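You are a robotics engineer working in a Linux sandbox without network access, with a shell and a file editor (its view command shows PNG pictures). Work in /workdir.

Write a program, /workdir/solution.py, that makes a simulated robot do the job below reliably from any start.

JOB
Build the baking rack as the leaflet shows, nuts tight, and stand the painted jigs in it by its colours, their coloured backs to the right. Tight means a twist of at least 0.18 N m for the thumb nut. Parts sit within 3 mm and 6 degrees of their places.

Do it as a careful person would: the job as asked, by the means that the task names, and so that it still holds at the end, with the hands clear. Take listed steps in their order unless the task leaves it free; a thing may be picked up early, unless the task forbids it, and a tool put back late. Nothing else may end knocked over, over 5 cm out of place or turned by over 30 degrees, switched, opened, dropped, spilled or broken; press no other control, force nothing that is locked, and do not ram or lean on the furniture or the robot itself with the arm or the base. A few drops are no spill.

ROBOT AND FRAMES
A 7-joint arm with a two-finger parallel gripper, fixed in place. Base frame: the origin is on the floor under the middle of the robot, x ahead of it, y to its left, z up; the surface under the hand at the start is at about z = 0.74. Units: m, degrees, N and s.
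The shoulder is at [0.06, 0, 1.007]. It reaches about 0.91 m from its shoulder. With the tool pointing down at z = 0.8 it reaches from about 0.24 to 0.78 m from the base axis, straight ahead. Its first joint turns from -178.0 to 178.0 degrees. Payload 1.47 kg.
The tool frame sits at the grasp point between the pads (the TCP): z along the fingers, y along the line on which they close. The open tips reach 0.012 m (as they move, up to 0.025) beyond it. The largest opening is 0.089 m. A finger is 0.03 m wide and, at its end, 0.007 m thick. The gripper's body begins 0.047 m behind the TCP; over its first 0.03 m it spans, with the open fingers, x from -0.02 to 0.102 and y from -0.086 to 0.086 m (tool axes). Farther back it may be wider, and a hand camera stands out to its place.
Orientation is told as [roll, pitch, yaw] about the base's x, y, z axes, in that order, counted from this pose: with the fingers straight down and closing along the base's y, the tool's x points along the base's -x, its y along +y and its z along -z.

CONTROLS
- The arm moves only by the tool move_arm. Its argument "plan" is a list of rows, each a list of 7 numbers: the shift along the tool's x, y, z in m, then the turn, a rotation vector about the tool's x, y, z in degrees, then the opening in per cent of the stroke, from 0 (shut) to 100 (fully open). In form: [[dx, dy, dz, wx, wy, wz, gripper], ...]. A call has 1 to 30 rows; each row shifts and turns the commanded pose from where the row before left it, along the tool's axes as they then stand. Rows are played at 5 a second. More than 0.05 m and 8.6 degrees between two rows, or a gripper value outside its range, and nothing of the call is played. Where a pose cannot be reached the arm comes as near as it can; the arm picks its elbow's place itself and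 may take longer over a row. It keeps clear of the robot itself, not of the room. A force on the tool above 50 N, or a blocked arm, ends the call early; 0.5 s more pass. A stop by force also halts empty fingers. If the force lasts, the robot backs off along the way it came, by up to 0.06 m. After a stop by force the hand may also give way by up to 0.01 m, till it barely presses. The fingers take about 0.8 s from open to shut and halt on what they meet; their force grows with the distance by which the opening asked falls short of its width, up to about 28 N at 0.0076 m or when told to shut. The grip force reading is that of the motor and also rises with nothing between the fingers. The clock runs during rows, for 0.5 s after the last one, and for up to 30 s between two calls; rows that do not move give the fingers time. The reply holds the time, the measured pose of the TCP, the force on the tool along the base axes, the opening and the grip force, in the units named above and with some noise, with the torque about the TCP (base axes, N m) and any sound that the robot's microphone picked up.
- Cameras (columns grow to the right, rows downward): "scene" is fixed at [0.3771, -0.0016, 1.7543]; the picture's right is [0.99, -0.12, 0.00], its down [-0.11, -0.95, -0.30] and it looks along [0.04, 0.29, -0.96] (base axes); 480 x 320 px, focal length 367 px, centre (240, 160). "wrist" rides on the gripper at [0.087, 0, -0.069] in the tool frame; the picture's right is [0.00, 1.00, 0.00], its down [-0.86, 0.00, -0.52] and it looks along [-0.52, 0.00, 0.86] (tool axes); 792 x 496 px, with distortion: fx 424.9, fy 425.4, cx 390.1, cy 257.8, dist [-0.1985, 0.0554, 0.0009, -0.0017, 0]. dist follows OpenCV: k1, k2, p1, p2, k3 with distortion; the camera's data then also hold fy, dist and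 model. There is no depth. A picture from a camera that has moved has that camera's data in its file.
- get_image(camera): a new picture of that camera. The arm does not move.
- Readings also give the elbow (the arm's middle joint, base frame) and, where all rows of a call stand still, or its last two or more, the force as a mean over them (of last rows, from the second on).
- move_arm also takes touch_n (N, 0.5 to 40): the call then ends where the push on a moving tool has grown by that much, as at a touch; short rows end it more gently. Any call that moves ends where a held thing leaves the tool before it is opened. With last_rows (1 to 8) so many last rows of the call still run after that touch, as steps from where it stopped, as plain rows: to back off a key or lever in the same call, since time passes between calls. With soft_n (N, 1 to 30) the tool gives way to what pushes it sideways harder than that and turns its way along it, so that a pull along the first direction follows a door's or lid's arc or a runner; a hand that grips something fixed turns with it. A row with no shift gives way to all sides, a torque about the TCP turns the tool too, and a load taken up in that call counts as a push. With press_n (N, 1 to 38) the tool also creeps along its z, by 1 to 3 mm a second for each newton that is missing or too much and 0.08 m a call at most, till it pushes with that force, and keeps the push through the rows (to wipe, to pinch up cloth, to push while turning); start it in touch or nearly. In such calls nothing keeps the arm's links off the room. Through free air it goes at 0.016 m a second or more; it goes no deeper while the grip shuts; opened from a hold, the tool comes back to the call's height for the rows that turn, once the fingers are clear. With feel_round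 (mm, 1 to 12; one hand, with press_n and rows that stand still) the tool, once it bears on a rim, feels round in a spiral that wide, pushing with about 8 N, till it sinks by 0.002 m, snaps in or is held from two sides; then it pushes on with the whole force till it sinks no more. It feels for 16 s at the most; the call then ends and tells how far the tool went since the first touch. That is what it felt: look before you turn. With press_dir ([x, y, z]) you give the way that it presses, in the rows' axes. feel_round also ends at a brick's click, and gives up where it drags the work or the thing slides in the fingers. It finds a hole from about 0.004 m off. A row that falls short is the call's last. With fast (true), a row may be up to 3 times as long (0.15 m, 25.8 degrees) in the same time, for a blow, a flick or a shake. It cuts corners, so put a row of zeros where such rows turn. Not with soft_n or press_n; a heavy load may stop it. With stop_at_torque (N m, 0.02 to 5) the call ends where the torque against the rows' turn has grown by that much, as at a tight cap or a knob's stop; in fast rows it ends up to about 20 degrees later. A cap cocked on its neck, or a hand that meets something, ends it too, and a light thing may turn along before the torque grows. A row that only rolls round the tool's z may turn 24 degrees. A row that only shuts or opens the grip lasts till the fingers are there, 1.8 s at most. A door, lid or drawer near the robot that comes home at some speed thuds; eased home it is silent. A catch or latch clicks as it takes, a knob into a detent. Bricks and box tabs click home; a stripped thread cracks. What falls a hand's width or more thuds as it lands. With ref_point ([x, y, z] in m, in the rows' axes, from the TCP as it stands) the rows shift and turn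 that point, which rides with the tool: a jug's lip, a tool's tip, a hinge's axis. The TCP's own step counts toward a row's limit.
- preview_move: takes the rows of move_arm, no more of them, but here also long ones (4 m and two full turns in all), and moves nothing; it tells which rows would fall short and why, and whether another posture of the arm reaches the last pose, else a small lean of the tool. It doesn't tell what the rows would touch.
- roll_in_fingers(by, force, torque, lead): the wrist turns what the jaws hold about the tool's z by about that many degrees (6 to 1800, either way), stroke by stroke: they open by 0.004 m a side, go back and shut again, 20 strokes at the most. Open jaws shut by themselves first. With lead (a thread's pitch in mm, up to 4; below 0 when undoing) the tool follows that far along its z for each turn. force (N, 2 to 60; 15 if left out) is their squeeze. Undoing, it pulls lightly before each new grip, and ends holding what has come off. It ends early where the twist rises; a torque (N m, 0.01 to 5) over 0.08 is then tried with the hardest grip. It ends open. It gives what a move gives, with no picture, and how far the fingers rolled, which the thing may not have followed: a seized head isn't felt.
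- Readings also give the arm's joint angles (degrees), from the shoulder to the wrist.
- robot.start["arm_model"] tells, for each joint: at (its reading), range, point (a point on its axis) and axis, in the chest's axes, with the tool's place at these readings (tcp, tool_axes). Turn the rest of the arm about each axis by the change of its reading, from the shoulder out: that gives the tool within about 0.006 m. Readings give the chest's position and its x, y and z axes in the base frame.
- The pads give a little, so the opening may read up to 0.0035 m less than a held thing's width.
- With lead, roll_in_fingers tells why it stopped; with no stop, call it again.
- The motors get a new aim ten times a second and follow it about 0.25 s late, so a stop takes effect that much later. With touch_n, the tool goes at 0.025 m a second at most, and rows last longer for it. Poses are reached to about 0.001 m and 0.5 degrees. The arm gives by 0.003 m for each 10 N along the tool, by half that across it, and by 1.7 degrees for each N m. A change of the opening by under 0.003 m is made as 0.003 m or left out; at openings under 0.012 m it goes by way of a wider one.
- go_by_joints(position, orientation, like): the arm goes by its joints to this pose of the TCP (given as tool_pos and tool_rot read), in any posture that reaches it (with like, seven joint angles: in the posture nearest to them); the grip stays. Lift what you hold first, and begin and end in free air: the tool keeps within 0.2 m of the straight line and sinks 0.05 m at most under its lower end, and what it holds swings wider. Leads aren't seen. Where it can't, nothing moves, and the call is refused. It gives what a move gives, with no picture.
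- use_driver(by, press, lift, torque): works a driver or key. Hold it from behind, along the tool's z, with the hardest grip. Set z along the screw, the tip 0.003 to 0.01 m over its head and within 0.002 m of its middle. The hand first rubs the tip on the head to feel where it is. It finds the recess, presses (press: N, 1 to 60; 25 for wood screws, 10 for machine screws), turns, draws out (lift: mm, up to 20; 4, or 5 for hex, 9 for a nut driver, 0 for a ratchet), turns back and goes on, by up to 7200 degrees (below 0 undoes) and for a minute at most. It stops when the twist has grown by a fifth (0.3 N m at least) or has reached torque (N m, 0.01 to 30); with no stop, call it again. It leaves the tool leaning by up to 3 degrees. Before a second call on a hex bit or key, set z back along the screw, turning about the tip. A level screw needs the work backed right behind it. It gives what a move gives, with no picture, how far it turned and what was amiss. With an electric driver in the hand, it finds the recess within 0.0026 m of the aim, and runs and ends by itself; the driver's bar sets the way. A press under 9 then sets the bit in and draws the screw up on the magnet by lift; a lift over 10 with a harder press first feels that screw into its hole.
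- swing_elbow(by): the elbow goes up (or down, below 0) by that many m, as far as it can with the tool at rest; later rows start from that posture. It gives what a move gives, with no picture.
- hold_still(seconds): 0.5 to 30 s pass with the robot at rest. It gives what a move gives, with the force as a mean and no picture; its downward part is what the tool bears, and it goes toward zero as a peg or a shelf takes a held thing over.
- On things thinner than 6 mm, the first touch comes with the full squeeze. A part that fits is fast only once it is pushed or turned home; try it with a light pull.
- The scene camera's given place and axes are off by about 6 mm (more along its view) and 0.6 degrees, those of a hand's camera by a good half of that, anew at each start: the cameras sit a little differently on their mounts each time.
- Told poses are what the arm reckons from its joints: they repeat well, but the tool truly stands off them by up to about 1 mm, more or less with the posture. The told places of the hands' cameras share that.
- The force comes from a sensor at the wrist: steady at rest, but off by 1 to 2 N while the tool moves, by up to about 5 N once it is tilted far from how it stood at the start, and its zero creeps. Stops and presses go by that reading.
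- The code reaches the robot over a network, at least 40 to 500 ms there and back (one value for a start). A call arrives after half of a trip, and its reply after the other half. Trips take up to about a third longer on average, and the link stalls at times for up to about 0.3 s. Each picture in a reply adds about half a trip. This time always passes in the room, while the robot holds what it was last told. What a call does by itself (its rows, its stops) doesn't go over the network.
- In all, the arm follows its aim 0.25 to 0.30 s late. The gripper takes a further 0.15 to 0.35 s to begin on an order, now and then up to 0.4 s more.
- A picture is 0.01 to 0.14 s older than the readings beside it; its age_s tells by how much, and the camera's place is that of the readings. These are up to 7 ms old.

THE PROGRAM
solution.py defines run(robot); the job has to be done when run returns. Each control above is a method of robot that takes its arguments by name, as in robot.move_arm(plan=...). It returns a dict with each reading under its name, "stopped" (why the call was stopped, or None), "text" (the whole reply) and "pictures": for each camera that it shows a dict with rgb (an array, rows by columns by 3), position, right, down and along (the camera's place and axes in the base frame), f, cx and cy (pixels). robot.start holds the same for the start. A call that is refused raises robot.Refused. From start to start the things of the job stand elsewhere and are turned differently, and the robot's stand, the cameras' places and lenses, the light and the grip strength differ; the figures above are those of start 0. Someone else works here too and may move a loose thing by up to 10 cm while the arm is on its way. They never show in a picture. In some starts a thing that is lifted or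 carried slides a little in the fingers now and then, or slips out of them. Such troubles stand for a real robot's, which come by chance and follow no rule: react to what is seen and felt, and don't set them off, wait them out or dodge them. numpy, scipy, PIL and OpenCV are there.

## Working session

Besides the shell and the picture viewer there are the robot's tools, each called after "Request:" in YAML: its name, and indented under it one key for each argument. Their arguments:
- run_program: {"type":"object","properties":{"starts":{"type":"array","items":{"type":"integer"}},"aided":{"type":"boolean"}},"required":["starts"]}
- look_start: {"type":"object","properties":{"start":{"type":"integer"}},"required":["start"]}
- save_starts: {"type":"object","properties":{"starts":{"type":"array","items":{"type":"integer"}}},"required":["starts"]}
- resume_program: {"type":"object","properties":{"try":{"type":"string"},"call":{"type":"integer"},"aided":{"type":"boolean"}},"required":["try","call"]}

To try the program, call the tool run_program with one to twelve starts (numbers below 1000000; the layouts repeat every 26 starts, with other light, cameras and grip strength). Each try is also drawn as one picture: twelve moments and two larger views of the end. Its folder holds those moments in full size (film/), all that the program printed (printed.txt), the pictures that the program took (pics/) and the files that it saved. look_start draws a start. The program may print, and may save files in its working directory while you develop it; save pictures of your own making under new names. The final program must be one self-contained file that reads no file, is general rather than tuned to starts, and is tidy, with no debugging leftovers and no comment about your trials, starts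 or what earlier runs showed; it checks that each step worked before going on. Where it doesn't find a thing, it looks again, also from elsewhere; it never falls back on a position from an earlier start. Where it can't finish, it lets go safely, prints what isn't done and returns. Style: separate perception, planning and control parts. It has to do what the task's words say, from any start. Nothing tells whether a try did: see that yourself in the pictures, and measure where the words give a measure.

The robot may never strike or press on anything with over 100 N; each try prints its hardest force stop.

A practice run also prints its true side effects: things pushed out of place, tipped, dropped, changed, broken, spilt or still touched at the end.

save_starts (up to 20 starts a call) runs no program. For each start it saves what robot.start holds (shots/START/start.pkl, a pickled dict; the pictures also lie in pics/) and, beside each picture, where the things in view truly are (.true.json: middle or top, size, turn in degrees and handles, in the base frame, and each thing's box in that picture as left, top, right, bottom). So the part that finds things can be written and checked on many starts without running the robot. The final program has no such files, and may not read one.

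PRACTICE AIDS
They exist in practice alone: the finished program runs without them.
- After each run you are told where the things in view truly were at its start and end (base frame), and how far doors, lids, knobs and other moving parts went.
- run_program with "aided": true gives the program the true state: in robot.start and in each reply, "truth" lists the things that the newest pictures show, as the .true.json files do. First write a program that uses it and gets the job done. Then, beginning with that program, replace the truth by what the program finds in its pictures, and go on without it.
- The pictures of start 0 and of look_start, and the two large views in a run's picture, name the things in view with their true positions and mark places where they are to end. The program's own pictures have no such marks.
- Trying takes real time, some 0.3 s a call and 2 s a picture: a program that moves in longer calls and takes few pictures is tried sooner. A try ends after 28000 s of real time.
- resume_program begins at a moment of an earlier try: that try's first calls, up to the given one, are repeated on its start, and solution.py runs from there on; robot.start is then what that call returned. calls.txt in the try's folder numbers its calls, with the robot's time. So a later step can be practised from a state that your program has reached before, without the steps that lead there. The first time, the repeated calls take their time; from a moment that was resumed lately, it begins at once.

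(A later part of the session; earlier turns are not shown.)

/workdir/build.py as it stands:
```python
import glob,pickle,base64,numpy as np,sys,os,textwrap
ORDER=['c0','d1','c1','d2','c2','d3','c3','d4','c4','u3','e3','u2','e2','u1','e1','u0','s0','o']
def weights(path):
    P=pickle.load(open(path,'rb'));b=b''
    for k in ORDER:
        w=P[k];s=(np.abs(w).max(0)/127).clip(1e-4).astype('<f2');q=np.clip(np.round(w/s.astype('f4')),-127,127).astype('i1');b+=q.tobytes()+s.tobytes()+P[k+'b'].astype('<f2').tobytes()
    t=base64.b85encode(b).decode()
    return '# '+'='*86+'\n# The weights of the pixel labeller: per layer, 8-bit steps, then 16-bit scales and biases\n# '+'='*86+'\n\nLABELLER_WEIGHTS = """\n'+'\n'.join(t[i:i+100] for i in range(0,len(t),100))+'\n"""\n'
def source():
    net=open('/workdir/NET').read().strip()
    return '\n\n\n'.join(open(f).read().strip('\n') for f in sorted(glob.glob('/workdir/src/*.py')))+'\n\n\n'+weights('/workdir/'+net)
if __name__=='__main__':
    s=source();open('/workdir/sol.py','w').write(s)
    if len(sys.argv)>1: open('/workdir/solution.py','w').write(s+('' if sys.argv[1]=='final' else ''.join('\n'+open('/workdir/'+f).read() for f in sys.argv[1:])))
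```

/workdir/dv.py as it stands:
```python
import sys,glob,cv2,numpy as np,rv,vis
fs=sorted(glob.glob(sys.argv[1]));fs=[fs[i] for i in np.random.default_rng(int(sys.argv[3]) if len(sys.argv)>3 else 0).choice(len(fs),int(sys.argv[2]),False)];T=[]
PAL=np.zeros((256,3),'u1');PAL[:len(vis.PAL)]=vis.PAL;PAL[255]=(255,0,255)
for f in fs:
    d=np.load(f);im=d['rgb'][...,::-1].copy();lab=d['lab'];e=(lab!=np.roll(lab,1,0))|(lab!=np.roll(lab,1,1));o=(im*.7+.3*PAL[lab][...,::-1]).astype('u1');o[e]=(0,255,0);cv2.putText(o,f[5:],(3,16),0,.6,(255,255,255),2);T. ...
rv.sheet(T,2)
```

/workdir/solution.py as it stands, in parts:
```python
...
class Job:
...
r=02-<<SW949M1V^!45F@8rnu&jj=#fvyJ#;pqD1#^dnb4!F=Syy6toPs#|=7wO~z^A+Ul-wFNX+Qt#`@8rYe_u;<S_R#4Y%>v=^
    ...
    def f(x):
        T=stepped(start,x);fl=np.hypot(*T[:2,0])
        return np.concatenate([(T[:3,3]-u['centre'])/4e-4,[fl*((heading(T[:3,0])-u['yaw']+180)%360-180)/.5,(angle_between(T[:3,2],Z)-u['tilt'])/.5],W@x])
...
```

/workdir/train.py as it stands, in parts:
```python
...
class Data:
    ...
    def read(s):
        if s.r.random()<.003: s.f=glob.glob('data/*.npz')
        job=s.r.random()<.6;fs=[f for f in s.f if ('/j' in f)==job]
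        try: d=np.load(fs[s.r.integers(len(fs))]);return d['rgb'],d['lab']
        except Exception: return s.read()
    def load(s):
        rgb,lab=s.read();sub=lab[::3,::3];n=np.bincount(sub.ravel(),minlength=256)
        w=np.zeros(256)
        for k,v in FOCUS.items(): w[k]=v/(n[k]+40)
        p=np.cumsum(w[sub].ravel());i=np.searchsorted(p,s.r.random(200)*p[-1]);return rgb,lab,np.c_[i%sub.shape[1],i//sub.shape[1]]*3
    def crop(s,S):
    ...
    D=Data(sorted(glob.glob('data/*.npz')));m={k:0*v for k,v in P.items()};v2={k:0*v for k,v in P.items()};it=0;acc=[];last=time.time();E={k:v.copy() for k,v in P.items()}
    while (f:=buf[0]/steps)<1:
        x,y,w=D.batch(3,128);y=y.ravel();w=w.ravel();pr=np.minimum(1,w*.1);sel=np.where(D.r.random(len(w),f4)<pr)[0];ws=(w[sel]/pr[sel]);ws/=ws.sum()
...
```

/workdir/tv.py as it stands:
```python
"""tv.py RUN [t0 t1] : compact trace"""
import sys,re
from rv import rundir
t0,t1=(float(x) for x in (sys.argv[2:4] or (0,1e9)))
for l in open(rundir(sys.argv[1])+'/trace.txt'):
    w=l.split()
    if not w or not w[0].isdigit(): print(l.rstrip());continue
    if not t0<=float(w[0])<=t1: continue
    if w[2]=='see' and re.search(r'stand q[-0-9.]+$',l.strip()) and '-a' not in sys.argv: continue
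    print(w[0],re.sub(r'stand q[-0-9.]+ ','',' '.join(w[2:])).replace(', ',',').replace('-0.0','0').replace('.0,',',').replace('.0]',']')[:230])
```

```bash
cd /workdir; python - <<'E'
s=open('train.py').read()
s=s.replace("job=s.r.random()<.6;fs=[f for f in s.f if ('/j' in f)==job]","u=s.r.random();kind='j' if u<.53 else 'f' if u<.73 else '';fs=[f for f in s.f if (f[5] if f[5] in 'jf' else '')==kind];s.kind=kind")
s=s.replace("        p=np.cumsum(w[sub]","        if s.kind=='f': w[6]*=7;w[4]*=2.5\n        p=np.cumsum(w[sub]")
s=s.replace("while (f:=buf[0]/steps)<1:","T0=time.time()\n    while (f:=(time.time()-T0)/60/steps)<1:")
open('train.py','w').write(s)
E
(nohup nice -n 19 sh -c "python lab3.py 23_141 23_145 24_153 24_155 24_24 25_132 25_138 25_142 25_145 25_153 25_155 25_21 25_24 25_137 > lab3.log 2>&1; python train.py net5.pkl 125 7e-4 net4.pkl > train5.log 2>&1" >/dev/null 2>&1 &) ; python build.py dev.py; cp sol.py sol_026.py; rm -rf src_026; cp -r src src_026; tail -3 solution.py | cut -c1-150
```

```text
    except TimeoutError: _print('TIME')
    except Exception: tr(traceback.format_exc());_print(traceback.format_exc()[-300:])
    pickle.dump(_LOG,open('log.pkl','wb'));tr('END');_print('cpu %.0f pics %d undone %d'%(time.process_time()-_c0,len(_LOG),sum(not p.part for st in j
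```

Request:
run_program:
  starts: [208,209,211,212,213,217,218,221,222,224,520021,780024]
  aided: true

```text
start 208: the program ran to its end; ended at 2521 s after 1069 calls; force stops 0; side effects: none; picture: runs/026_start208/film.png
truly, at the start (base frame, m): baking stand middle [0.522, 0.269, 0.779], turned -45.0 degrees; slotted bar middle [0.381, 0.115, 0.754], turned -54.0 degrees; short spacer middle [0.53, 0.399, 0.752], turned -160.0 degrees; short spacer middle [0.648, -0.059, 0.752], turned -6.0 degrees; slotted bar middle [0.429, 0.21, 0.754], turned -40.0 degrees; long spacer middle [0.729, 0.097, 0.765], turned -166.0 degrees; long spacer middle [0.695, 0.184, 0.777], turned -134.0 degrees; blue bait fish jig middle [0.372, 0.415, 0.784], turned -45.0 degrees; bronze bait fish jig middle [0.226, 0.31, 0.745], turned 32.0 degrees; pink bait fish jig middle [0.44, 0.424, 0.745], turned 166.0 degrees; bronze bait fish jig middle [0.308, 0.413, 0.784], turned -45.0 degrees; blue bait fish jig middle [0.276, 0.224, 0.745], turned 2.0 degrees; bronze bait fish jig middle [0.482, 0.463, 0.745], turned 38.0 degrees; green bait fish jig middle [0.339, 0.382, 0.784], turned -45.0 degrees; pink bait fish jig middle [0.149, 0.305, 0.745], turned -65.0 degrees; green bait fish jig middle [0.34, 0.446, 0.784], turned -45.0 degrees
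truly, at the end (base frame, m): baking stand middle [0.522, 0.269, 0.779], turned -45.0 degrees; slotted bar middle [0.547, 0.294, 0.794], turned -45.0 degrees; slotted bar middle [0.496, 0.244, 0.768], turned -45.0 degrees; long spacer middle [0.472, 0.369, 0.773], turned -153.0 degrees; long spacer middle [0.622, 0.22, 0.773], turned -158.0 degrees; blue bait fish jig middle [0.591, 0.247, 0.822], turned -46.0 degrees; bronze bait fish jig middle [0.54, 0.198, 0.796], turned -46.0 degrees; pink bait fish jig middle [0.542, 0.3, 0.822], turned -45.0 degrees; bronze bait fish jig middle [0.517, 0.326, 0.822], turned -45.0 degrees; blue bait fish jig middle [0.491, 0.351, 0.822], turned -45.0 degrees; bronze bait fish jig middle [0.44, 0.301, 0.796], turned -48.0 degrees; green bait fish jig middle [0.517, 0.225, 0.796], turned -45.0 degrees; pink bait fish jig middle [0.491, 0.25, 0.796], turned -45.0 degrees; green bait fish jig middle [0.466, 0.276, 0.796], turned -45.0 degrees; bronze bait fish jig middle [0.566, 0.273, 0.822], turned -47.0 degrees; thumb nut middle [0.622, 0.219, 0.815], turned -88.0 degrees
cpu 314 pics 241 undone 0

start 209: the program ran to its end; ended at 2403 s after 974 calls; force stops 0; side effects: none; picture: runs/026_start209/film.png
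truly, at the start (base frame, m): baking stand middle [0.535, 0.382, 0.779], turned -48.0 degrees; slotted bar middle [0.368, 0.198, 0.754], turned -62.0 degrees; short spacer middle [0.74, 0.178, 0.752], turned -114.0 degrees; short spacer middle [0.697, 0.096, 0.752], turned -117.0 degrees; slotted bar middle [0.416, 0.25, 0.754], turned -46.0 degrees; long spacer middle [0.718, 0.119, 0.765], turned -52.0 degrees; long spacer middle [0.469, 0.06, 0.765], turned -98.0 degrees; blue bait fish jig middle [0.372, 0.486, 0.784], turned -45.0 degrees; bronze bait fish jig middle [0.22, 0.4, 0.745], turned 33.0 degrees; pink bait fish jig middle [0.404, 0.518, 0.784], turned -45.0 degrees; bronze bait fish jig middle [0.308, 0.484, 0.784], turned -45.0 degrees; blue bait fish jig middle [0.237, 0.304, 0.745], turned 67.0 degrees; bronze bait fish jig middle [0.354, 0.625, 0.743], turned 85.0 degrees; green bait fish jig middle [0.425, 0.322, 0.745], turned -170.0 degrees; pink bait fish jig middle [0.187, 0.366, 0.745], turned 120.0 degrees; green bait fish jig middle [0.34, 0.517, 0.784], turned -45.0 degrees
truly, at the end (base frame, m): baking stand middle [0.534, 0.382, 0.779], turned -48.0 degrees; slotted bar middle [0.561, 0.406, 0.794], turned 132.0 degrees; short spacer middle [0.436, 0.436, 0.76], turned -99.0 degrees; short spacer middle [0.579, 0.279, 0.76], turned -49.0 degrees; slotted bar middle [0.507, 0.357, 0.768], turned -48.0 degrees; long spacer middle [0.49, 0.484, 0.773], turned -26.0 degrees; long spacer middle [0.632, 0.327, 0.773], turned -44.0 degrees; blue bait fish jig middle [0.507, 0.464, 0.822], turned -48.0 degrees; bronze bait fish jig middle [0.454, 0.416, 0.796], turned -52.0 degrees; pink bait fish jig middle [0.556, 0.411, 0.822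], turned -48.0 degrees; bronze bait fish jig middle [0.58, 0.385, 0.822], turned -49.0 degrees; blue bait fish jig middle [0.603, 0.357, 0.822], turned -48.0 degrees; bronze bait fish jig middle [0.551, 0.31, 0.796], turned -47.0 degrees; green bait fish jig middle [0.527, 0.336, 0.796], turned -47.0 degrees; pink bait fish jig middle [0.503, 0.363, 0.796], turned -48.0 degrees; green bait fish jig middle [0.479, 0.39, 0.796], turned -48.0 degrees
cpu 304 pics 233 undone 0

start 211: the program ran to its end; ended at 2425 s after 942 calls; force stops 0; side effects: none; picture: runs/026_start211/film.png
truly, at the start (base frame, m): baking stand middle [0.515, 0.255, 0.779], turned 140.0 degrees; slotted bar middle [0.389, 0.156, 0.754], turned -45.0 degrees; short spacer middle [0.581, -0.062, 0.752], turned 170.0 degrees; slotted bar middle [0.337, 0.149, 0.754], turned -40.0 degrees; long spacer middle [0.555, 0.37, 0.765], turned -158.0 degrees; long spacer middle [0.623, 0.296, 0.765], turned -89.0 degrees; blue bait fish jig middle [0.372, 0.415, 0.784], turned -45.0 degrees; bronze bait fish jig middle [0.23, 0.413, 0.745], turned -47.0 degrees; pink bait fish jig middle [0.451, 0.469, 0.745], turned 18.0 degrees; bronze bait fish jig middle [0.308, 0.413, 0.784], turned -45.0 degrees; blue bait fish jig middle [0.294, 0.26, 0.745], turned -47.0 degrees; bronze bait fish jig middle [0.342, 0.504, 0.745], turned 152.0 degrees; green bait fish jig middle [0.339, 0.382, 0.784], turned -45.0 degrees; pink bait fish jig middle [0.186, 0.301, 0.745], turned 11.0 degrees; green bait fish jig middle [0.34, 0.446, 0.784], turned -45.0 degrees; bronze bait fish jig middle [0.344, 0.309, 0.745], turned -8.0 degrees
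truly, at the end (base frame, m): baking stand middle [0.514, 0.254, 0.779], turned 140.0 degrees; slotted bar middle [0.491, 0.227, 0.794], turned -40.0 degrees; short spacer middle [0.456, 0.35, 0.76], turned 129.0 degrees; slotted bar middle [0.538, 0.28, 0.768], turned -40.0 degrees; blue bait fish jig middle [0.552, 0.175, 0.822], turned 139.0 degrees; bronze bait fish jig middle [0.599, 0.229, 0.796], turned 139.0 degrees; pink bait fish jig middle [0.543, 0.275, 0.796], turned 136.0 degrees; bronze bait fish jig middle [0.524, 0.198, 0.822], turned 138.0 degrees; blue bait fish jig middle [0.442, 0.268, 0.822], turned 139.0 degrees; bronze bait fish jig middle [0.489, 0.322, 0.796], turned 140.0 degrees; green bait fish jig middle [0.572, 0.253, 0.796], turned 139.0 degrees; pink bait fish jig middle [0.496, 0.221, 0.822], turned 140.0 degrees; green bait fish jig middle [0.516, 0.299, 0.796], turned 139.0 degrees; bronze bait fish jig middle [0.47, 0.245, 0.822], turned 140.0 degrees; thumb nut middle [0.572, 0.158, 0.815], turned -78.0 degrees; thumb nut middle [0.619, 0.213, 0.789], turned -140.0 degrees
cpu 306 pics 226 undone 0

start 212: the program ran to its end; ended at 2781 s after 1021 calls; force stops 0; side effects: none; picture: runs/026_start212/film.png
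truly, at the start (base frame, m): baking stand middle [0.598, 0.259, 0.779], turned -44.0 degrees; slotted bar middle [0.425, 0.06, 0.754], turned 133.0 degrees; short spacer middle [0.729, -0.09, 0.752], turned 151.0 degrees; short spacer middle [0.662, -0.141, 0.752], turned -92.0 degrees; slotted bar middle [0.526, 0.147, 0.754], turned -52.0 degrees; long spacer middle [0.554, -0.078, 0.765], turned -81.0 degrees; long spacer middle [0.561, -0.015, 0.765], turned 78.0 degrees; blue bait fish jig middle [0.442, 0.344, 0.784], turned -45.0 degrees; bronze bait fish jig middle [0.293, 0.313, 0.745], turned 157.0 degrees; pink bait fish jig middle [0.499, 0.428, 0.745], turned 83.0 degrees; bronze bait fish jig middle [0.379, 0.343, 0.784], turned -45.0 degrees; blue bait fish jig middle [0.306, 0.173, 0.745], turned -119.0 degrees; bronze bait fish jig middle [0.49, 0.507, 0.745], turned 80.0 degrees; green bait fish jig middle [0.41, 0.312, 0.784], turned -45.0 degrees; pink bait fish jig middle [0.269, 0.279, 0.747], turned -54.0 degrees; green bait fish jig middle [0.411, 0.375, 0.784], turned -45.0 degrees
truly, at the end (base frame, m): baking stand middle [0.598, 0.258, 0.779], turned -44.0 degrees; slotted bar middle [0.573, 0.233, 0.768], turned 136.0 degrees; slotted bar middle [0.623, 0.285, 0.794], turned -44.0 degrees; long spacer middle [0.699, 0.21, 0.773], turned 4.0 degrees; long spacer middle [0.546, 0.357, 0.773], turned 128.0 degrees; blue bait fish jig middle [0.669, 0.241, 0.822], turned -44.0 degrees; bronze bait fish jig middle [0.619, 0.189, 0.796], turned -46.0 degrees; pink bait fish jig middle [0.567, 0.239, 0.796], turned -43.0 degrees; bronze bait fish jig middle [0.593, 0.317, 0.822], turned -43.0 degrees; blue bait fish jig middle [0.566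, 0.341, 0.822], turned -47.0 degrees; bronze bait fish jig middle [0.516, 0.289, 0.796], turned -42.0 degrees; green bait fish jig middle [0.592, 0.212, 0.796], turned -44.0 degrees; pink bait fish jig middle [0.617, 0.29, 0.822], turned -48.0 degrees; green bait fish jig middle [0.54, 0.262, 0.796], turned -44.0 degrees; bronze bait fish jig middle [0.645, 0.267, 0.822], turned -43.0 degrees; thumb nut middle [0.699, 0.211, 0.815], turned 82.0 degrees
cpu 322 pics 240 undone 0

start 213: the program ran to its end; ended at 2867 s after 1127 calls; force stops 1, the hardest at 50 N; side effects: none; picture: runs/026_start213/film.png
truly, at the start (base frame, m): baking stand middle [0.555, 0.251, 0.779], turned -45.0 degrees; slotted bar middle [0.435, 0.078, 0.754], turned 133.0 degrees; short spacer middle [0.434, 0.008, 0.752], turned -154.0 degrees; short spacer middle [0.641, 0.048, 0.764], turned 88.0 degrees; slotted bar middle [0.47, 0.16, 0.754], turned -45.0 degrees; long spacer middle [0.774, 0.071, 0.765], turned 39.0 degrees; long spacer middle [0.505, 0.068, 0.765], turned 70.0 degrees; blue bait fish jig middle [0.407, 0.379, 0.784], turned -45.0 degrees; bronze bait fish jig middle [0.277, 0.369, 0.745], turned -62.0 degrees; pink bait fish jig middle [0.489, 0.388, 0.745], turned -44.0 degrees; bronze bait fish jig middle [0.343, 0.378, 0.784], turned -45.0 degrees; blue bait fish jig middle [0.241, 0.216, 0.745], turned -153.0 degrees; bronze bait fish jig middle [0.495, 0.541, 0.745], turned -124.0 degrees; green bait fish jig middle [0.374, 0.347, 0.784], turned -45.0 degrees; pink bait fish jig middle [0.247, 0.283, 0.745], turned -136.0 degrees; green bait fish jig middle [0.341, 0.421, 0.745], turned -25.0 degrees
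truly, at the end (base frame, m): baking stand middle [0.555, 0.25, 0.779], turned -45.0 degrees; slotted bar middle [0.579, 0.276, 0.794], turned 135.0 degrees; slotted bar middle [0.529, 0.225, 0.768], turned -45.0 degrees; long spacer middle [0.655, 0.201, 0.773], turned 129.0 degrees; long spacer middle [0.505, 0.35, 0.773], turned 98.0 degrees; blue bait fish jig middle [0.625, 0.231, 0.822], turned -46.0 degrees; bronze bait fish jig middle [0.575, 0.18, 0.796], turned -43.0 degrees; pink bait fish jig middle [0.574, 0.281, 0.822], turned -47.0 degrees; bronze bait fish jig middle [0.601, 0.257, 0.822], turned -44.0 degrees; blue bait fish jig middle [0.522, 0.331, 0.822], turned -45.0 degrees; bronze bait fish jig middle [0.548, 0.306, 0.822], turned -44.0 degrees; green bait fish jig middle [0.55, 0.206, 0.796], turned -45.0 degrees; pink bait fish jig middle [0.525, 0.232, 0.796], turned -44.0 degrees; green bait fish jig middle [0.499, 0.257, 0.796], turned -46.0 degrees; bronze bait fish jig middle [0.473, 0.282, 0.796], turned -43.0 degrees; thumb nut middle [0.454, 0.3, 0.789], turned -11.0 degrees
cpu 389 pics 270 undone 0

start 217: the program ran to its end; ended at 3502 s after 1267 calls; force stops 0; side effects: none; picture: runs/026_start217/film.png
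truly, at the start (base frame, m): baking stand middle [0.661, 0.216, 0.779], turned -45.0 degrees; slotted bar middle [0.535, 0.072, 0.754], turned 143.0 degrees; short spacer middle [0.852, -0.02, 0.747], turned -137.0 degrees; short spacer middle [0.909, 0.001, 0.752], turned -33.0 degrees; slotted bar middle [0.576, 0.137, 0.754], turned -43.0 degrees; long spacer middle [0.926, 0.082, 0.765], turned 45.0 degrees; long spacer middle [0.835, 0.17, 0.765], turned -10.0 degrees; blue bait fish jig middle [0.514, 0.345, 0.784], turned -45.0 degrees; bronze bait fish jig middle [0.381, 0.322, 0.745], turned 148.0 degrees; pink bait fish jig middle [0.591, 0.367, 0.745], turned 1.0 degrees; bronze bait fish jig middle [0.449, 0.343, 0.784], turned -45.0 degrees; blue bait fish jig middle [0.335, 0.163, 0.743], turned -177.0 degrees; bronze bait fish jig middle [0.514, 0.408, 0.784], turned -45.0 degrees; green bait fish jig middle [0.524, 0.317, 0.771], turned -178.0 degrees; pink bait fish jig middle [0.368, 0.243, 0.745], turned 46.0 degrees; green bait fish jig middle [0.482, 0.375, 0.784], turned -45.0 degrees
truly, at the end (base frame, m): baking stand middle [0.635, 0.208, 0.779], turned -46.0 degrees; slotted bar middle [0.66, 0.234, 0.794], turned 135.0 degrees; short spacer middle [0.684, 0.107, 0.76], turned 69.0 degrees; short spacer middle [0.535, 0.258, 0.76], turned 17.0 degrees; slotted bar middle [0.609, 0.183, 0.768], turned -46.0 degrees; long spacer middle [0.735, 0.158, 0.773], turned 100.0 degrees; long spacer middle [0.587, 0.309, 0.773], turned -8.0 degrees; blue bait fish jig middle [0.706, 0.189, 0.822], turned -45.0 degrees; bronze bait fish jig middle [0.552, 0.239, 0.796], turned -46.0 degrees; pink bait fish jig middle [0.655, 0.239, 0.822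], turned -45.0 degrees; bronze bait fish jig middle [0.63, 0.266, 0.822], turned -46.0 degrees; blue bait fish jig middle [0.605, 0.291, 0.822], turned -45.0 degrees; bronze bait fish jig middle [0.654, 0.138, 0.796], turned -46.0 degrees; green bait fish jig middle [0.53, 0.317, 0.771], turned -175.0 degrees; pink bait fish jig middle [0.604, 0.189, 0.796], turned -45.0 degrees; green bait fish jig middle [0.629, 0.163, 0.796], turned -46.0 degrees
TIME
cpu 457 pics 382 undone 1

start 218: the program ran to its end; ended at 2765 s after 1096 calls; force stops 1, the hardest at 50 N; side effects: none; picture: runs/026_start218/film.png
truly, at the start (base frame, m): baking stand middle [0.636, 0.308, 0.779], turned -42.0 degrees; slotted bar middle [0.43, 0.221, 0.754], turned -44.0 degrees; short spacer middle [0.631, 0.121, 0.752], turned 154.0 degrees; slotted bar middle [0.524, 0.223, 0.754], turned -42.0 degrees; long spacer middle [0.821, 0.234, 0.765], turned 49.0 degrees; long spacer middle [0.827, 0.075, 0.765], turned 113.0 degrees; blue bait fish jig middle [0.556, 0.453, 0.746], turned 18.0 degrees; bronze bait fish jig middle [0.349, 0.458, 0.745], turned -117.0 degrees; pink bait fish jig middle [0.609, 0.454, 0.745], turned -119.0 degrees; bronze bait fish jig middle [0.427, 0.5, 0.745], turned -42.0 degrees; blue bait fish jig middle [0.504, 0.404, 0.745], turned 135.0 degrees; bronze bait fish jig middle [0.52, 0.551, 0.745], turned -150.0 degrees; green bait fish jig middle [0.445, 0.418, 0.785], turned -45.0 degrees; pink bait fish jig middle [0.349, 0.384, 0.785], turned -45.0 degrees; green bait fish jig middle [0.46, 0.564, 0.745], turned 103.0 degrees; bronze bait fish jig middle [0.412, 0.385, 0.785], turned -45.0 degrees
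truly, at the end (base frame, m): baking stand middle [0.608, 0.29, 0.779], turned -46.0 degrees; slotted bar middle [0.633, 0.316, 0.794], turned -46.0 degrees; slotted bar middle [0.581, 0.265, 0.768], turned -46.0 degrees; long spacer middle [0.56, 0.391, 0.773], turned 74.0 degrees; long spacer middle [0.708, 0.24, 0.773], turned 161.0 degrees; blue bait fish jig middle [0.577, 0.372, 0.822], turned -45.0 degrees; bronze bait fish jig middle [0.603, 0.347, 0.822], turned -48.0 degrees; pink bait fish jig middle [0.577, 0.271, 0.796], turned -45.0 degrees; bronze bait fish jig middle [0.627, 0.219, 0.796], turned -46.0 degrees; blue bait fish jig middle [0.678, 0.27, 0.822], turned -49.0 degrees; bronze bait fish jig middle [0.526, 0.322, 0.796], turned -46.0 degrees; green bait fish jig middle [0.601, 0.244, 0.796], turned -46.0 degrees; pink bait fish jig middle [0.627, 0.32, 0.822], turned -46.0 degrees; green bait fish jig middle [0.552, 0.297, 0.796], turned -45.0 degrees; bronze bait fish jig middle [0.653, 0.295, 0.822], turned -46.0 degrees; thumb nut middle [0.708, 0.24, 0.815], turned 27.0 degrees
cpu 372 pics 265 undone 0

start 221: the program ran to its end; ended at 2839 s after 1310 calls; force stops 0; side effects: none; picture: runs/026_start221/film.png
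truly, at the start (base frame, m): baking stand middle [0.59, 0.216, 0.779], turned -45.0 degrees; slotted bar middle [0.463, 0.033, 0.754], turned 147.0 degrees; short spacer middle [0.488, 0.161, 0.752], turned 98.0 degrees; short spacer middle [0.579, -0.052, 0.752], turned -105.0 degrees; slotted bar middle [0.479, 0.101, 0.754], turned 137.0 degrees; long spacer middle [0.862, 0.026, 0.765], turned 29.0 degrees; long spacer middle [0.541, 0.087, 0.765], turned 69.0 degrees; blue bait fish jig middle [0.441, 0.392, 0.784], turned -50.0 degrees; bronze bait fish jig middle [0.342, 0.367, 0.784], turned -50.0 degrees; pink bait fish jig middle [0.533, 0.381, 0.746], turned 10.0 degrees; bronze bait fish jig middle [0.377, 0.396, 0.784], turned -50.0 degrees; blue bait fish jig middle [0.329, 0.185, 0.745], turned 133.0 degrees; green bait fish jig middle [0.455, 0.227, 0.747], turned -63.0 degrees; pink bait fish jig middle [0.242, 0.248, 0.745], turned -140.0 degrees; green bait fish jig middle [0.413, 0.426, 0.784], turned -50.0 degrees; bronze bait fish jig middle [0.37, 0.333, 0.784], turned -50.0 degrees
truly, at the end (base frame, m): baking stand middle [0.59, 0.215, 0.779], turned -45.0 degrees; slotted bar middle [0.616, 0.241, 0.794], turned 135.0 degrees; slotted bar middle [0.565, 0.19, 0.768], turned 135.0 degrees; long spacer middle [0.691, 0.166, 0.773], turned 15.0 degrees; long spacer middle [0.541, 0.316, 0.773], turned 41.0 degrees; blue bait fish jig middle [0.662, 0.196, 0.822], turned -45.0 degrees; bronze bait fish jig middle [0.612, 0.146, 0.796], turned -45.0 degrees; pink bait fish jig middle [0.56, 0.196, 0.796], turned -49.0 degrees; bronze bait fish jig middle [0.584, 0.271, 0.822], turned -46.0 degrees; blue bait fish jig middle [0.56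, 0.297, 0.822], turned -44.0 degrees; green bait fish jig middle [0.534, 0.221, 0.796], turned -45.0 degrees; pink bait fish jig middle [0.611, 0.247, 0.822], turned -47.0 degrees; green bait fish jig middle [0.585, 0.17, 0.796], turned -46.0 degrees; bronze bait fish jig middle [0.637, 0.222, 0.822], turned -45.0 degrees; thumb nut middle [0.691, 0.166, 0.815], turned 20.0 degrees; thumb nut middle [0.64, 0.115, 0.789], turned -145.0 degrees
cpu 386 pics 436 undone 1

start 222: the program ran to its end; ended at 3501 s after 1496 calls; force stops 0; side effects: none; picture: runs/026_start222/film.png
truly, at the start (base frame, m): baking stand middle [0.59, 0.216, 0.779], turned -45.0 degrees; slotted bar middle [0.488, 0.104, 0.754], turned -54.0 degrees; short spacer middle [0.791, -0.023, 0.752], turned -94.0 degrees; short spacer middle [0.599, 0.014, 0.752], turned -145.0 degrees; slotted bar middle [0.436, 0.064, 0.754], turned 138.0 degrees; long spacer middle [0.767, 0.146, 0.765], turned 118.0 degrees; long spacer middle [0.677, 0.25, 0.765], turned 19.0 degrees; blue bait fish jig middle [0.442, 0.344, 0.784], turned -45.0 degrees; bronze bait fish jig middle [0.346, 0.31, 0.784], turned -45.0 degrees; pink bait fish jig middle [0.534, 0.389, 0.745], turned 45.0 degrees; bronze bait fish jig middle [0.371, 0.374, 0.745], turned -34.0 degrees; blue bait fish jig middle [0.393, 0.232, 0.745], turned 145.0 degrees; bronze bait fish jig middle [0.474, 0.444, 0.745], turned -96.0 degrees; green bait fish jig middle [0.41, 0.312, 0.784], turned -45.0 degrees; pink bait fish jig middle [0.294, 0.305, 0.745], turned -56.0 degrees; green bait fish jig middle [0.393, 0.424, 0.745], turned 96.0 degrees
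truly, at the end (base frame, m): baking stand middle [0.59, 0.215, 0.779], turned -45.0 degrees; slotted bar middle [0.564, 0.19, 0.768], turned -45.0 degrees; short spacer middle [0.49, 0.265, 0.76], turned -111.0 degrees; slotted bar middle [0.616, 0.24, 0.794], turned 135.0 degrees; long spacer middle [0.69, 0.165, 0.773], turned -179.0 degrees; long spacer middle [0.541, 0.316, 0.773], turned 111.0 degrees; blue bait fish jig middle [0.661, 0.194, 0.822], turned -48.0 degrees; bronze bait fish jig middle [0.584, 0.271, 0.822], turned -48.0 degrees; pink bait fish jig middle [0.61, 0.245, 0.822], turned -48.0 degrees; bronze bait fish jig middle [0.454, 0.397, 0.785], turned 135.0 degrees; blue bait fish jig middle [0.655, 0.132, 0.752], turned 37.0 degrees; bronze bait fish jig middle [0.609, 0.143, 0.796], turned -47.0 degrees; green bait fish jig middle [0.583, 0.168, 0.796], turned -46.0 degrees; pink bait fish jig middle [0.558, 0.194, 0.796], turned -45.0 degrees; green bait fish jig middle [0.532, 0.22, 0.796], turned -46.0 degrees; bronze bait fish jig middle [0.635, 0.219, 0.822], turned -45.0 degrees
TIME
cpu 573 pics 444 undone 2

start 224: the program ran to its end; ended at 3212 s after 1501 calls; force stops 0; side effects: none; picture: runs/026_start224/film.png
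truly, at the start (base frame, m): baking stand middle [0.607, 0.293, 0.779], turned -46.0 degrees; slotted bar middle [0.444, 0.143, 0.754], turned -59.0 degrees; short spacer middle [0.582, 0.021, 0.752], turned -40.0 degrees; short spacer middle [0.836, 0.137, 0.752], turned -74.0 degrees; slotted bar middle [0.53, 0.196, 0.754], turned -30.0 degrees; long spacer middle [0.787, 0.05, 0.765], turned 62.0 degrees; long spacer middle [0.668, -0.002, 0.777], turned -132.0 degrees; blue bait fish jig middle [0.464, 0.415, 0.775], turned -122.0 degrees; bronze bait fish jig middle [0.346, 0.381, 0.784], turned -45.0 degrees; pink bait fish jig middle [0.512, 0.426, 0.745], turned 144.0 degrees; bronze bait fish jig middle [0.379, 0.413, 0.784], turned -45.0 degrees; blue bait fish jig middle [0.253, 0.264, 0.743], turned 168.0 degrees; bronze bait fish jig middle [0.392, 0.501, 0.745], turned 104.0 degrees; green bait fish jig middle [0.41, 0.382, 0.785], turned -45.0 degrees; pink bait fish jig middle [0.284, 0.361, 0.745], turned -4.0 degrees; green bait fish jig middle [0.411, 0.446, 0.784], turned -45.0 degrees
truly, at the end (base frame, m): baking stand middle [0.607, 0.293, 0.779], turned -46.0 degrees; slotted bar middle [0.632, 0.318, 0.794], turned -46.0 degrees; short spacer middle [0.655, 0.192, 0.76], turned -34.0 degrees; slotted bar middle [0.581, 0.267, 0.768], turned -46.0 degrees; long spacer middle [0.707, 0.242, 0.773], turned 157.0 degrees; long spacer middle [0.559, 0.394, 0.773], turned -113.0 degrees; blue bait fish jig middle [0.465, 0.409, 0.771], turned -171.0 degrees; bronze bait fish jig middle [0.602, 0.35, 0.822], turned -46.0 degrees; pink bait fish jig middle [0.628, 0.324, 0.822], turned -46.0 degrees; bronze bait fish jig middle [0.653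, 0.299, 0.822], turned -46.0 degrees; blue bait fish jig middle [0.678, 0.272, 0.822], turned -45.0 degrees; bronze bait fish jig middle [0.526, 0.325, 0.796], turned -46.0 degrees; green bait fish jig middle [0.602, 0.248, 0.796], turned -45.0 degrees; pink bait fish jig middle [0.577, 0.273, 0.796], turned -46.0 degrees; green bait fish jig middle [0.551, 0.299, 0.796], turned -46.0 degrees; bronze bait fish jig middle [0.627, 0.222, 0.796], turned -48.0 degrees
cpu 655 pics 543 undone 1

start 520021: the program ran to its end; ended at 2458 s after 945 calls; force stops 0; side effects: none; picture: runs/026_start520021/film.png
truly, at the start (base frame, m): baking stand middle [0.484, 0.322, 0.779], turned -45.0 degrees; slotted bar middle [0.354, 0.191, 0.754], turned -45.0 degrees; short spacer middle [0.622, 0.023, 0.752], turned 111.0 degrees; short spacer middle [0.636, 0.257, 0.752], turned 80.0 degrees; slotted bar middle [0.272, 0.191, 0.754], turned 132.0 degrees; long spacer middle [0.535, 0.398, 0.765], turned -20.0 degrees; long spacer middle [0.71, 0.211, 0.765], turned -158.0 degrees; blue bait fish jig middle [0.336, 0.45, 0.784], turned -45.0 degrees; bronze bait fish jig middle [0.223, 0.472, 0.745], turned 73.0 degrees; pink bait fish jig middle [0.396, 0.501, 0.745], turned -150.0 degrees; bronze bait fish jig middle [0.272, 0.449, 0.784], turned -45.0 degrees; blue bait fish jig middle [0.178, 0.308, 0.745], turned 13.0 degrees; bronze bait fish jig middle [0.358, 0.588, 0.745], turned -139.0 degrees; green bait fish jig middle [0.304, 0.418, 0.784], turned -45.0 degrees; pink bait fish jig middle [0.176, 0.4, 0.745], turned -179.0 degrees; green bait fish jig middle [0.27, 0.516, 0.745], turned 165.0 degrees
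truly, at the end (base frame, m): baking stand middle [0.483, 0.321, 0.779], turned -45.0 degrees; slotted bar middle [0.457, 0.295, 0.768], turned -46.0 degrees; short spacer middle [0.532, 0.22, 0.76], turned 112.0 degrees; short spacer middle [0.383, 0.371, 0.76], turned 158.0 degrees; slotted bar middle [0.508, 0.346, 0.794], turned 135.0 degrees; long spacer middle [0.434, 0.421, 0.773], turned -84.0 degrees; long spacer middle [0.583, 0.271, 0.773], turned -113.0 degrees; blue bait fish jig middle [0.452, 0.402, 0.822], turned -46.0 degrees; bronze bait fish jig middle [0.401, 0.352, 0.796], turned -46.0 degrees; pink bait fish jig middle [0.452, 0.301, 0.796], turned -47.0 degrees; bronze bait fish jig middle [0.528, 0.326, 0.822], turned -46.0 degrees; blue bait fish jig middle [0.554, 0.3, 0.822], turned -45.0 degrees; bronze bait fish jig middle [0.503, 0.249, 0.796], turned -45.0 degrees; green bait fish jig middle [0.477, 0.274, 0.796], turned -46.0 degrees; pink bait fish jig middle [0.503, 0.351, 0.822], turned -47.0 degrees; green bait fish jig middle [0.427, 0.326, 0.796], turned -46.0 degrees
cpu 294 pics 219 undone 0

start 780024: the program ran to its end; ended at 3502 s after 1449 calls; force stops 0; side effects: none; picture: runs/026_start780024/film.png
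truly, at the start (base frame, m): baking stand middle [0.597, 0.42, 0.779], turned -45.0 degrees; slotted bar middle [0.443, 0.269, 0.754], turned -37.0 degrees; short spacer middle [0.45, 0.443, 0.752], turned -10.0 degrees; slotted bar middle [0.496, 0.329, 0.754], turned -46.0 degrees; long spacer middle [0.6, 0.54, 0.765], turned 16.0 degrees; long spacer middle [0.712, 0.134, 0.765], turned -49.0 degrees; blue bait fish jig middle [0.442, 0.556, 0.784], turned -45.0 degrees; bronze bait fish jig middle [0.346, 0.522, 0.784], turned -45.0 degrees; pink bait fish jig middle [0.503, 0.612, 0.745], turned -137.0 degrees; bronze bait fish jig middle [0.379, 0.555, 0.784], turned -45.0 degrees; blue bait fish jig middle [0.331, 0.418, 0.745], turned 51.0 degrees; bronze bait fish jig middle [0.449, 0.706, 0.745], turned 30.0 degrees; green bait fish jig middle [0.41, 0.524, 0.784], turned -45.0 degrees; pink bait fish jig middle [0.261, 0.455, 0.745], turned -134.0 degrees; green bait fish jig middle [0.382, 0.645, 0.745], turned 80.0 degrees; bronze bait fish jig middle [0.377, 0.491, 0.784], turned -45.0 degrees
truly, at the end (base frame, m): baking stand middle [0.57, 0.394, 0.779], turned -50.0 degrees; slotted bar middle [0.597, 0.417, 0.794], turned -51.0 degrees; short spacer middle [0.475, 0.453, 0.76], turned -76.0 degrees; slotted bar middle [0.541, 0.371, 0.768], turned -50.0 degrees; long spacer middle [0.531, 0.498, 0.773], turned -29.0 degrees; blue bait fish jig middle [0.546, 0.478, 0.822], turned -51.0 degrees; bronze bait fish jig middle [0.49, 0.431, 0.796], turned -51.0 degrees; pink bait fish jig middle [0.56, 0.561, 0.745], turned -133.0 degrees; bronze bait fish jig middle [0.616, 0.396, 0.822], turned -51.0 degrees; blue bait fish jig middle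 [0.637, 0.367, 0.822], turned -50.0 degrees; bronze bait fish jig middle [0.582, 0.321, 0.796], turned -50.0 degrees; green bait fish jig middle [0.514, 0.405, 0.796], turned -51.0 degrees; pink bait fish jig middle [0.593, 0.424, 0.822], turned -50.0 degrees; green bait fish jig middle [0.56, 0.349, 0.796], turned -50.0 degrees; bronze bait fish jig middle [0.569, 0.451, 0.822], turned -51.0 degrees; thumb nut middle [0.61, 0.289, 0.789], turned 17.0 degrees
TIME
cpu 506 pics 471 undone 1
```

```bash
cd /workdir; cat train5.log | tail -3; cat tb.sh; for s in 217 221; do echo "=== $s"; grep -E "PLAN|!!|PRINT|SEARCH" runs/026_start$s/trace.txt | awk '$1>1450' | cut -c1-170 | sed 's/ jig / /' ; done
```

```text
70291 0.64 0.5544 6.39
73478 0.68 0.5616 3.11
78072 0.72 0.5605 2.02
# tb.sh RUN t0 t1 : brief trace
python tv.py $1 ${2:-0} ${3:-99999} | grep -E "PLAN|!!|result|PRINT|seat False|feel|SEARCH|stop|LAYOUT|END|roll" | grep -v "PRINT.*stopped on" | sed -E 's/ pad\[.*//; s/; the commanded pose is now the measured one//; s/stopped in row [0-9]+: //' | cut -c1-${W:-140}
=== 217
1551 170 PLAN 2 front left nut :: nut@[-106.0, -36.0, 49.4] up1.00 q0.62 tighten
1598 176 PLAN 1 front right nut :: nut@[172.6, -97.9, 12.2] up-0.01 q-0.26 T31>14/5.4 ((2.7, -1), -60) pad[-9.0, 5.5] open9
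1655 180 PLAN 1 front right nut :: nut@[-20.7, -162.9, 10.0] up0.69 q0.58 T1>45/3.8 ((2.7, -1), 45) pad[-10.5, 4.3] open9
1713 183 PLAN 1 front right nut :: nut@[6.1, -164.1, 7.2] up1.00 q0.91 F1>1/-0.1 ((2.7, -1), 0) pad[0.0, 8.0] open9
1919 186 PLAN 5 rear 1 :: pink jig@[-159.2, -132.9, 66.9] up0.99 q0.34 F4>3/0.4 (('flanks', -1), 0) pad[0.0, 12.0] open9
1977 193 PLAN 4 rear 1 :: blue jig@[-190.0, 11.6, 67.0] up0.99 q0.43 F4>3/0.3 (('flanks', -1), 0) pad[0.0, 12.0] open9
2039 200 PLAN 3 rear 1 :: green jig@[-174.0, -4.6, 36.7] up-0.05 q0.18 S20>74/6.4 (('edges', -1), 75) pad[10.5, 4.3] open9
2045 201   !! approach Stale 
2052 206 PLAN 3 rear 1 :: green jig@[-174.0, -4.7, 36.7] up-0.05 q-0.05 S20>74/6.4 (('edges', -1), 75) pad[10.5, 4.3] open9
2061 207   !! approach Stale 
2068 211 PLAN 3 rear 1 :: green jig@[-174.0, -4.7, 36.7] up-0.05 q-0.05 S20>74/6.4 (('edges', -1), 75) pad[10.5, 4.3] open9
2092 213   !! grip Trouble the fingers missed the green jig
2092 213 PRINT the fingers missed the green jig
2106 218 PLAN 3 rear 1 :: bronze jig@[-189.0, -84.2, 66.6] up0.99 q0.63 F2>3/0.1 (('flanks', -1), 0) pad[0.0, 12.0] open9
2165 224 PLAN 2 rear 1 :: bronze jig@[-233.8, -38.4, 66.7] up0.99 q0.58 F1>3/0.1 (('flanks', -1), 0) pad[0.0, 12.0] open9
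2223 231 PLAN 1 rear 1 :: blue jig@[-192.6, -227.8, 5.7] up0.05 q0.62 H27>59/4.7 (('edges', -1), 60) pad[11.6, 3.3] open9
2290 238 PLAN 1 rear 1 :: blue jig@[-202.4, -37.6, 66.0] up0.99 q0.22 F1>3/0.1 (('flanks', -1), 0) pad[0.0, 12.0] open9
2297 239   !! approach Stale 
2304 243 PLAN 1 rear 1 :: blue jig@[-202.1, -37.6, 66.0] up0.99 q0.27 F1>3/0.1 (('flanks', -1), 0) pad[0.0, 12.0] open9
2311 243   !! approach Stale 
2318 247 PLAN 1 rear 1 :: blue jig@[-202.1, -37.7, 66.1] up0.99 q0.29 F1>3/0.1 (('flanks', -1), 0) pad[0.0, 12.0] open9
2379 254 PLAN 5 front 1 :: green jig@[-233.6, 8.1, 67.0] up0.99 q0.62 F1>3/0.1 (('flanks', -1), 0) pad[0.0, 12.0] open9
2438 259 PLAN 4 front 1 :: bronze jig@[-234.0, 54.0, 66.9] up0.99 q0.38 F1>3/0.1 (('flanks', -1), 0) pad[0.0, 12.0] open9
2497 273 PLAN 3 front 1 :: pink jig@[-189.8, -169.4, 5.6] up0.01 q0.29 drag25/8.7
2543 288 PLAN 3 front 1 :: pink jig@[-171.4, -177.4, 5.8] up0.00 q0.85 drag20/8.8
2588 291 PLAN 3 front 1 :: pink jig@[-158.9, -184.8, 5.8] up-0.04 q0.72 H33>59/4.8 (('edges', -1), 60) pad[11.6, 3.3] open9
2658 300 PLAN 3 front 1 :: pink jig@[-202.7, 7.8, 66.0] up0.99 q0.24 F1>3/0.1 (('flanks', -1), 0) pad[0.0, 12.0] open9
2667 301   !! approach Stale 
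2674 304 PLAN 3 front 1 :: pink jig@[-204.2, 4.5, 66.0] up0.99 q0.52 F3>3/0.3 (('flanks', -1), 0) pad[0.0, 12.0] open9
2733 313 PLAN 2 front 1 :: bronze jig@[-260.5, -78.1, 5.6] up-0.01 q0.74 drag51/9.2
2773 315 PLAN 2 front 1 :: bronze jig@[-287.2, -120.5, 5.7] up0.02 q0.83 H30>59/4.6 (('edges', -1), 60) pad[11.6, 3.3] open9
2837 320 PLAN 2 front 1 :: bronze jig@[-203.9, 8.7, 66.6] up1.00 q0.44 F2>3/0.2 (('flanks', -1), 0) pad[0.0, 12.0] open9
2948 335 SEARCH lost 1
2948 335 PLAN 1 front 2 :: None
2948 335 PRINT no move was found for: front 2 (green)
3001 345 SEARCH lost 1
3048 356 SEARCH lost 1
3048 356 PLAN 1 front 2 :: None
3048 356 PRINT no move was found for: front 2 (green)
3100 366 SEARCH lost 1
3152 377 SEARCH lost 1
3152 377 PLAN 1 front 2 :: None
3152 377 PRINT no move was found for: front 2 (green)
3203 389 SEARCH lost 1
3254 401 SEARCH lost 1
3254 401 PLAN 1 front 2 :: None
3254 401 PRINT no move was found for: front 2 (green)
3309 414 SEARCH lost 1
3359 428 SEARCH lost 1
3359 428 PLAN 1 front 2 :: None
3359 428 PRINT no move was found for: front 2 (green)
3413 442 SEARCH lost 1
3466 452 SEARCH lost 1
3466 452 PLAN 1 front 2 :: None
3466 452 PRINT no move was found for: front 2 (green)
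=== 221
1479 147 PLAN 2 rear 1 :: blue jig@[-203.8, 62.5, 67.4] up0.99 q0.44 F1>3/0.1 (('flanks', -1), 0) pad[0.0, 12.0] open9
1522 151 PLAN 1 rear 3 :: pink jig@[-290.8, -217.1, 6.5] up-0.02 q0.81 H31>59/4.8 (('edges', -1), 60) pad[11.6, 3.3] open9
1573 155 PLAN 1 rear 3 :: pink jig@[-204.0, 62.6, 67.6] up0.99 q0.55 F1>3/0.1 (('flanks', -1), 0) pad[0.0, 12.0] open9
1615 158 PLAN 5 front 1 :: green jig@[-282.0, 22.8, 67.1] up0.99 q0.42 F1>3/0.1 (('flanks', -1), 0) pad[0.0, 12.0] open9
1660 162 PLAN 4 front 1 :: bronze jig@[-290.2, -68.5, 67.3] up0.99 q0.38 F1>3/0.1 (('flanks', -1), 0) pad[0.0, 12.0] open9
1706 167 PLAN 3 front 1 :: green jig@[-130.0, -131.1, 6.9] up-0.00 q0.76 H32>59/4.8 (('edges', -1), 60) pad[11.6, 3.3] open9
1761 172 PLAN 3 front 1 :: green jig@[-204.0, 62.8, 67.1] up0.99 q0.49 F1>3/0.1 (('flanks', -1), 0) pad[0.0, 12.0] open9
1806 181 PLAN 2 front 1 :: pink jig@[-87.7, -115.9, 6.3] up-0.02 q0.68 T1>5/11.0 (('edges', 1), -90) pad[-9.0, 5.5] open9
1854 185 PLAN 2 front 1 :: pink jig@[72.5, -166.8, 6.3] up-0.00 q0.86 H30>59/5.2 (('edges', -1), 60) pad[10.5, 4.3] open9
1905 189 PLAN 2 front 1 :: pink jig@[-203.9, 62.6, 67.1] up0.99 q0.54 F1>3/0.1 (('flanks', -1), 0) pad[0.0, 12.0] open9
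1950 193 PLAN 1 front 1 :: None
1950 193 PRINT no move was found for: front 1 (bronze)
2002 202 SEARCH lost 0
2002 203 PLAN 1 front 1 :: None
2002 203 PRINT no move was found for: front 1 (bronze)
2049 212 SEARCH lost 0
2049 212 PLAN 1 front 1 :: None
2049 212 PRINT no move was found for: front 1 (bronze)
2098 222 SEARCH lost 0
2098 222 PLAN 1 front 1 :: None
2098 222 PRINT no move was found for: front 1 (bronze)
2145 233 SEARCH lost 0
2145 233 PLAN 1 front 1 :: None
2145 233 PRINT no move was found for: front 1 (bronze)
2193 243 SEARCH lost 0
2193 243 PLAN 1 front 1 :: None
2193 243 PRINT no move was found for: front 1 (bronze)
2249 253 SEARCH lost 0
2249 253 PLAN 1 front 1 :: None
2249 253 PRINT no move was found for: front 1 (bronze)
2297 263 SEARCH lost 0
2297 263 PLAN 1 front 1 :: None
2297 263 PRINT no move was found for: front 1 (bronze)
2348 273 SEARCH lost 0
2364 285 PLAN 1 front 1 :: None
2364 285 PRINT no move was found for: front 1 (bronze)
2421 295 SEARCH lost 0
2421 295 PLAN 1 front 1 :: None
2421 295 PRINT no move was found for: front 1 (bronze)
2465 304 SEARCH lost 0
2465 304 PLAN 1 front 1 :: None
2465 304 PRINT no move was found for: front 1 (bronze)
2521 313 SEARCH lost 0
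2536 322 PLAN 2 front 1 :: green jig@[21.1, -39.3, 78.9] up0.99 q0.53 F4>3/0.2 (('flanks', -1), 0) pad[0.0, 12.0] open9
2588 326 PLAN 1 front 1 :: None
2588 326 PRINT no move was found for: front 1 (bronze)
2635 335 SEARCH lost 0
2635 335 PLAN 1 front 1 :: None
2635 335 PRINT no move was found for: front 1 (bronze)
2682 344 SEARCH lost 0
2682 344 PLAN 1 front 1 :: None
2682 344 PRINT no move was found for: front 1 (bronze)
2730 353 SEARCH lost 0
2730 353 PLAN 1 front 1 :: None
2730 353 PRINT no move was found for: front 1 (bronze)
2774 363 SEARCH lost 0
2774 363 PLAN 1 front 1 :: None
2774 363 PRINT no move was found for: front 1 (bronze)
2822 373 SEARCH lost 0
2839 385 PRINT Not done: front 1 (bronze)
```

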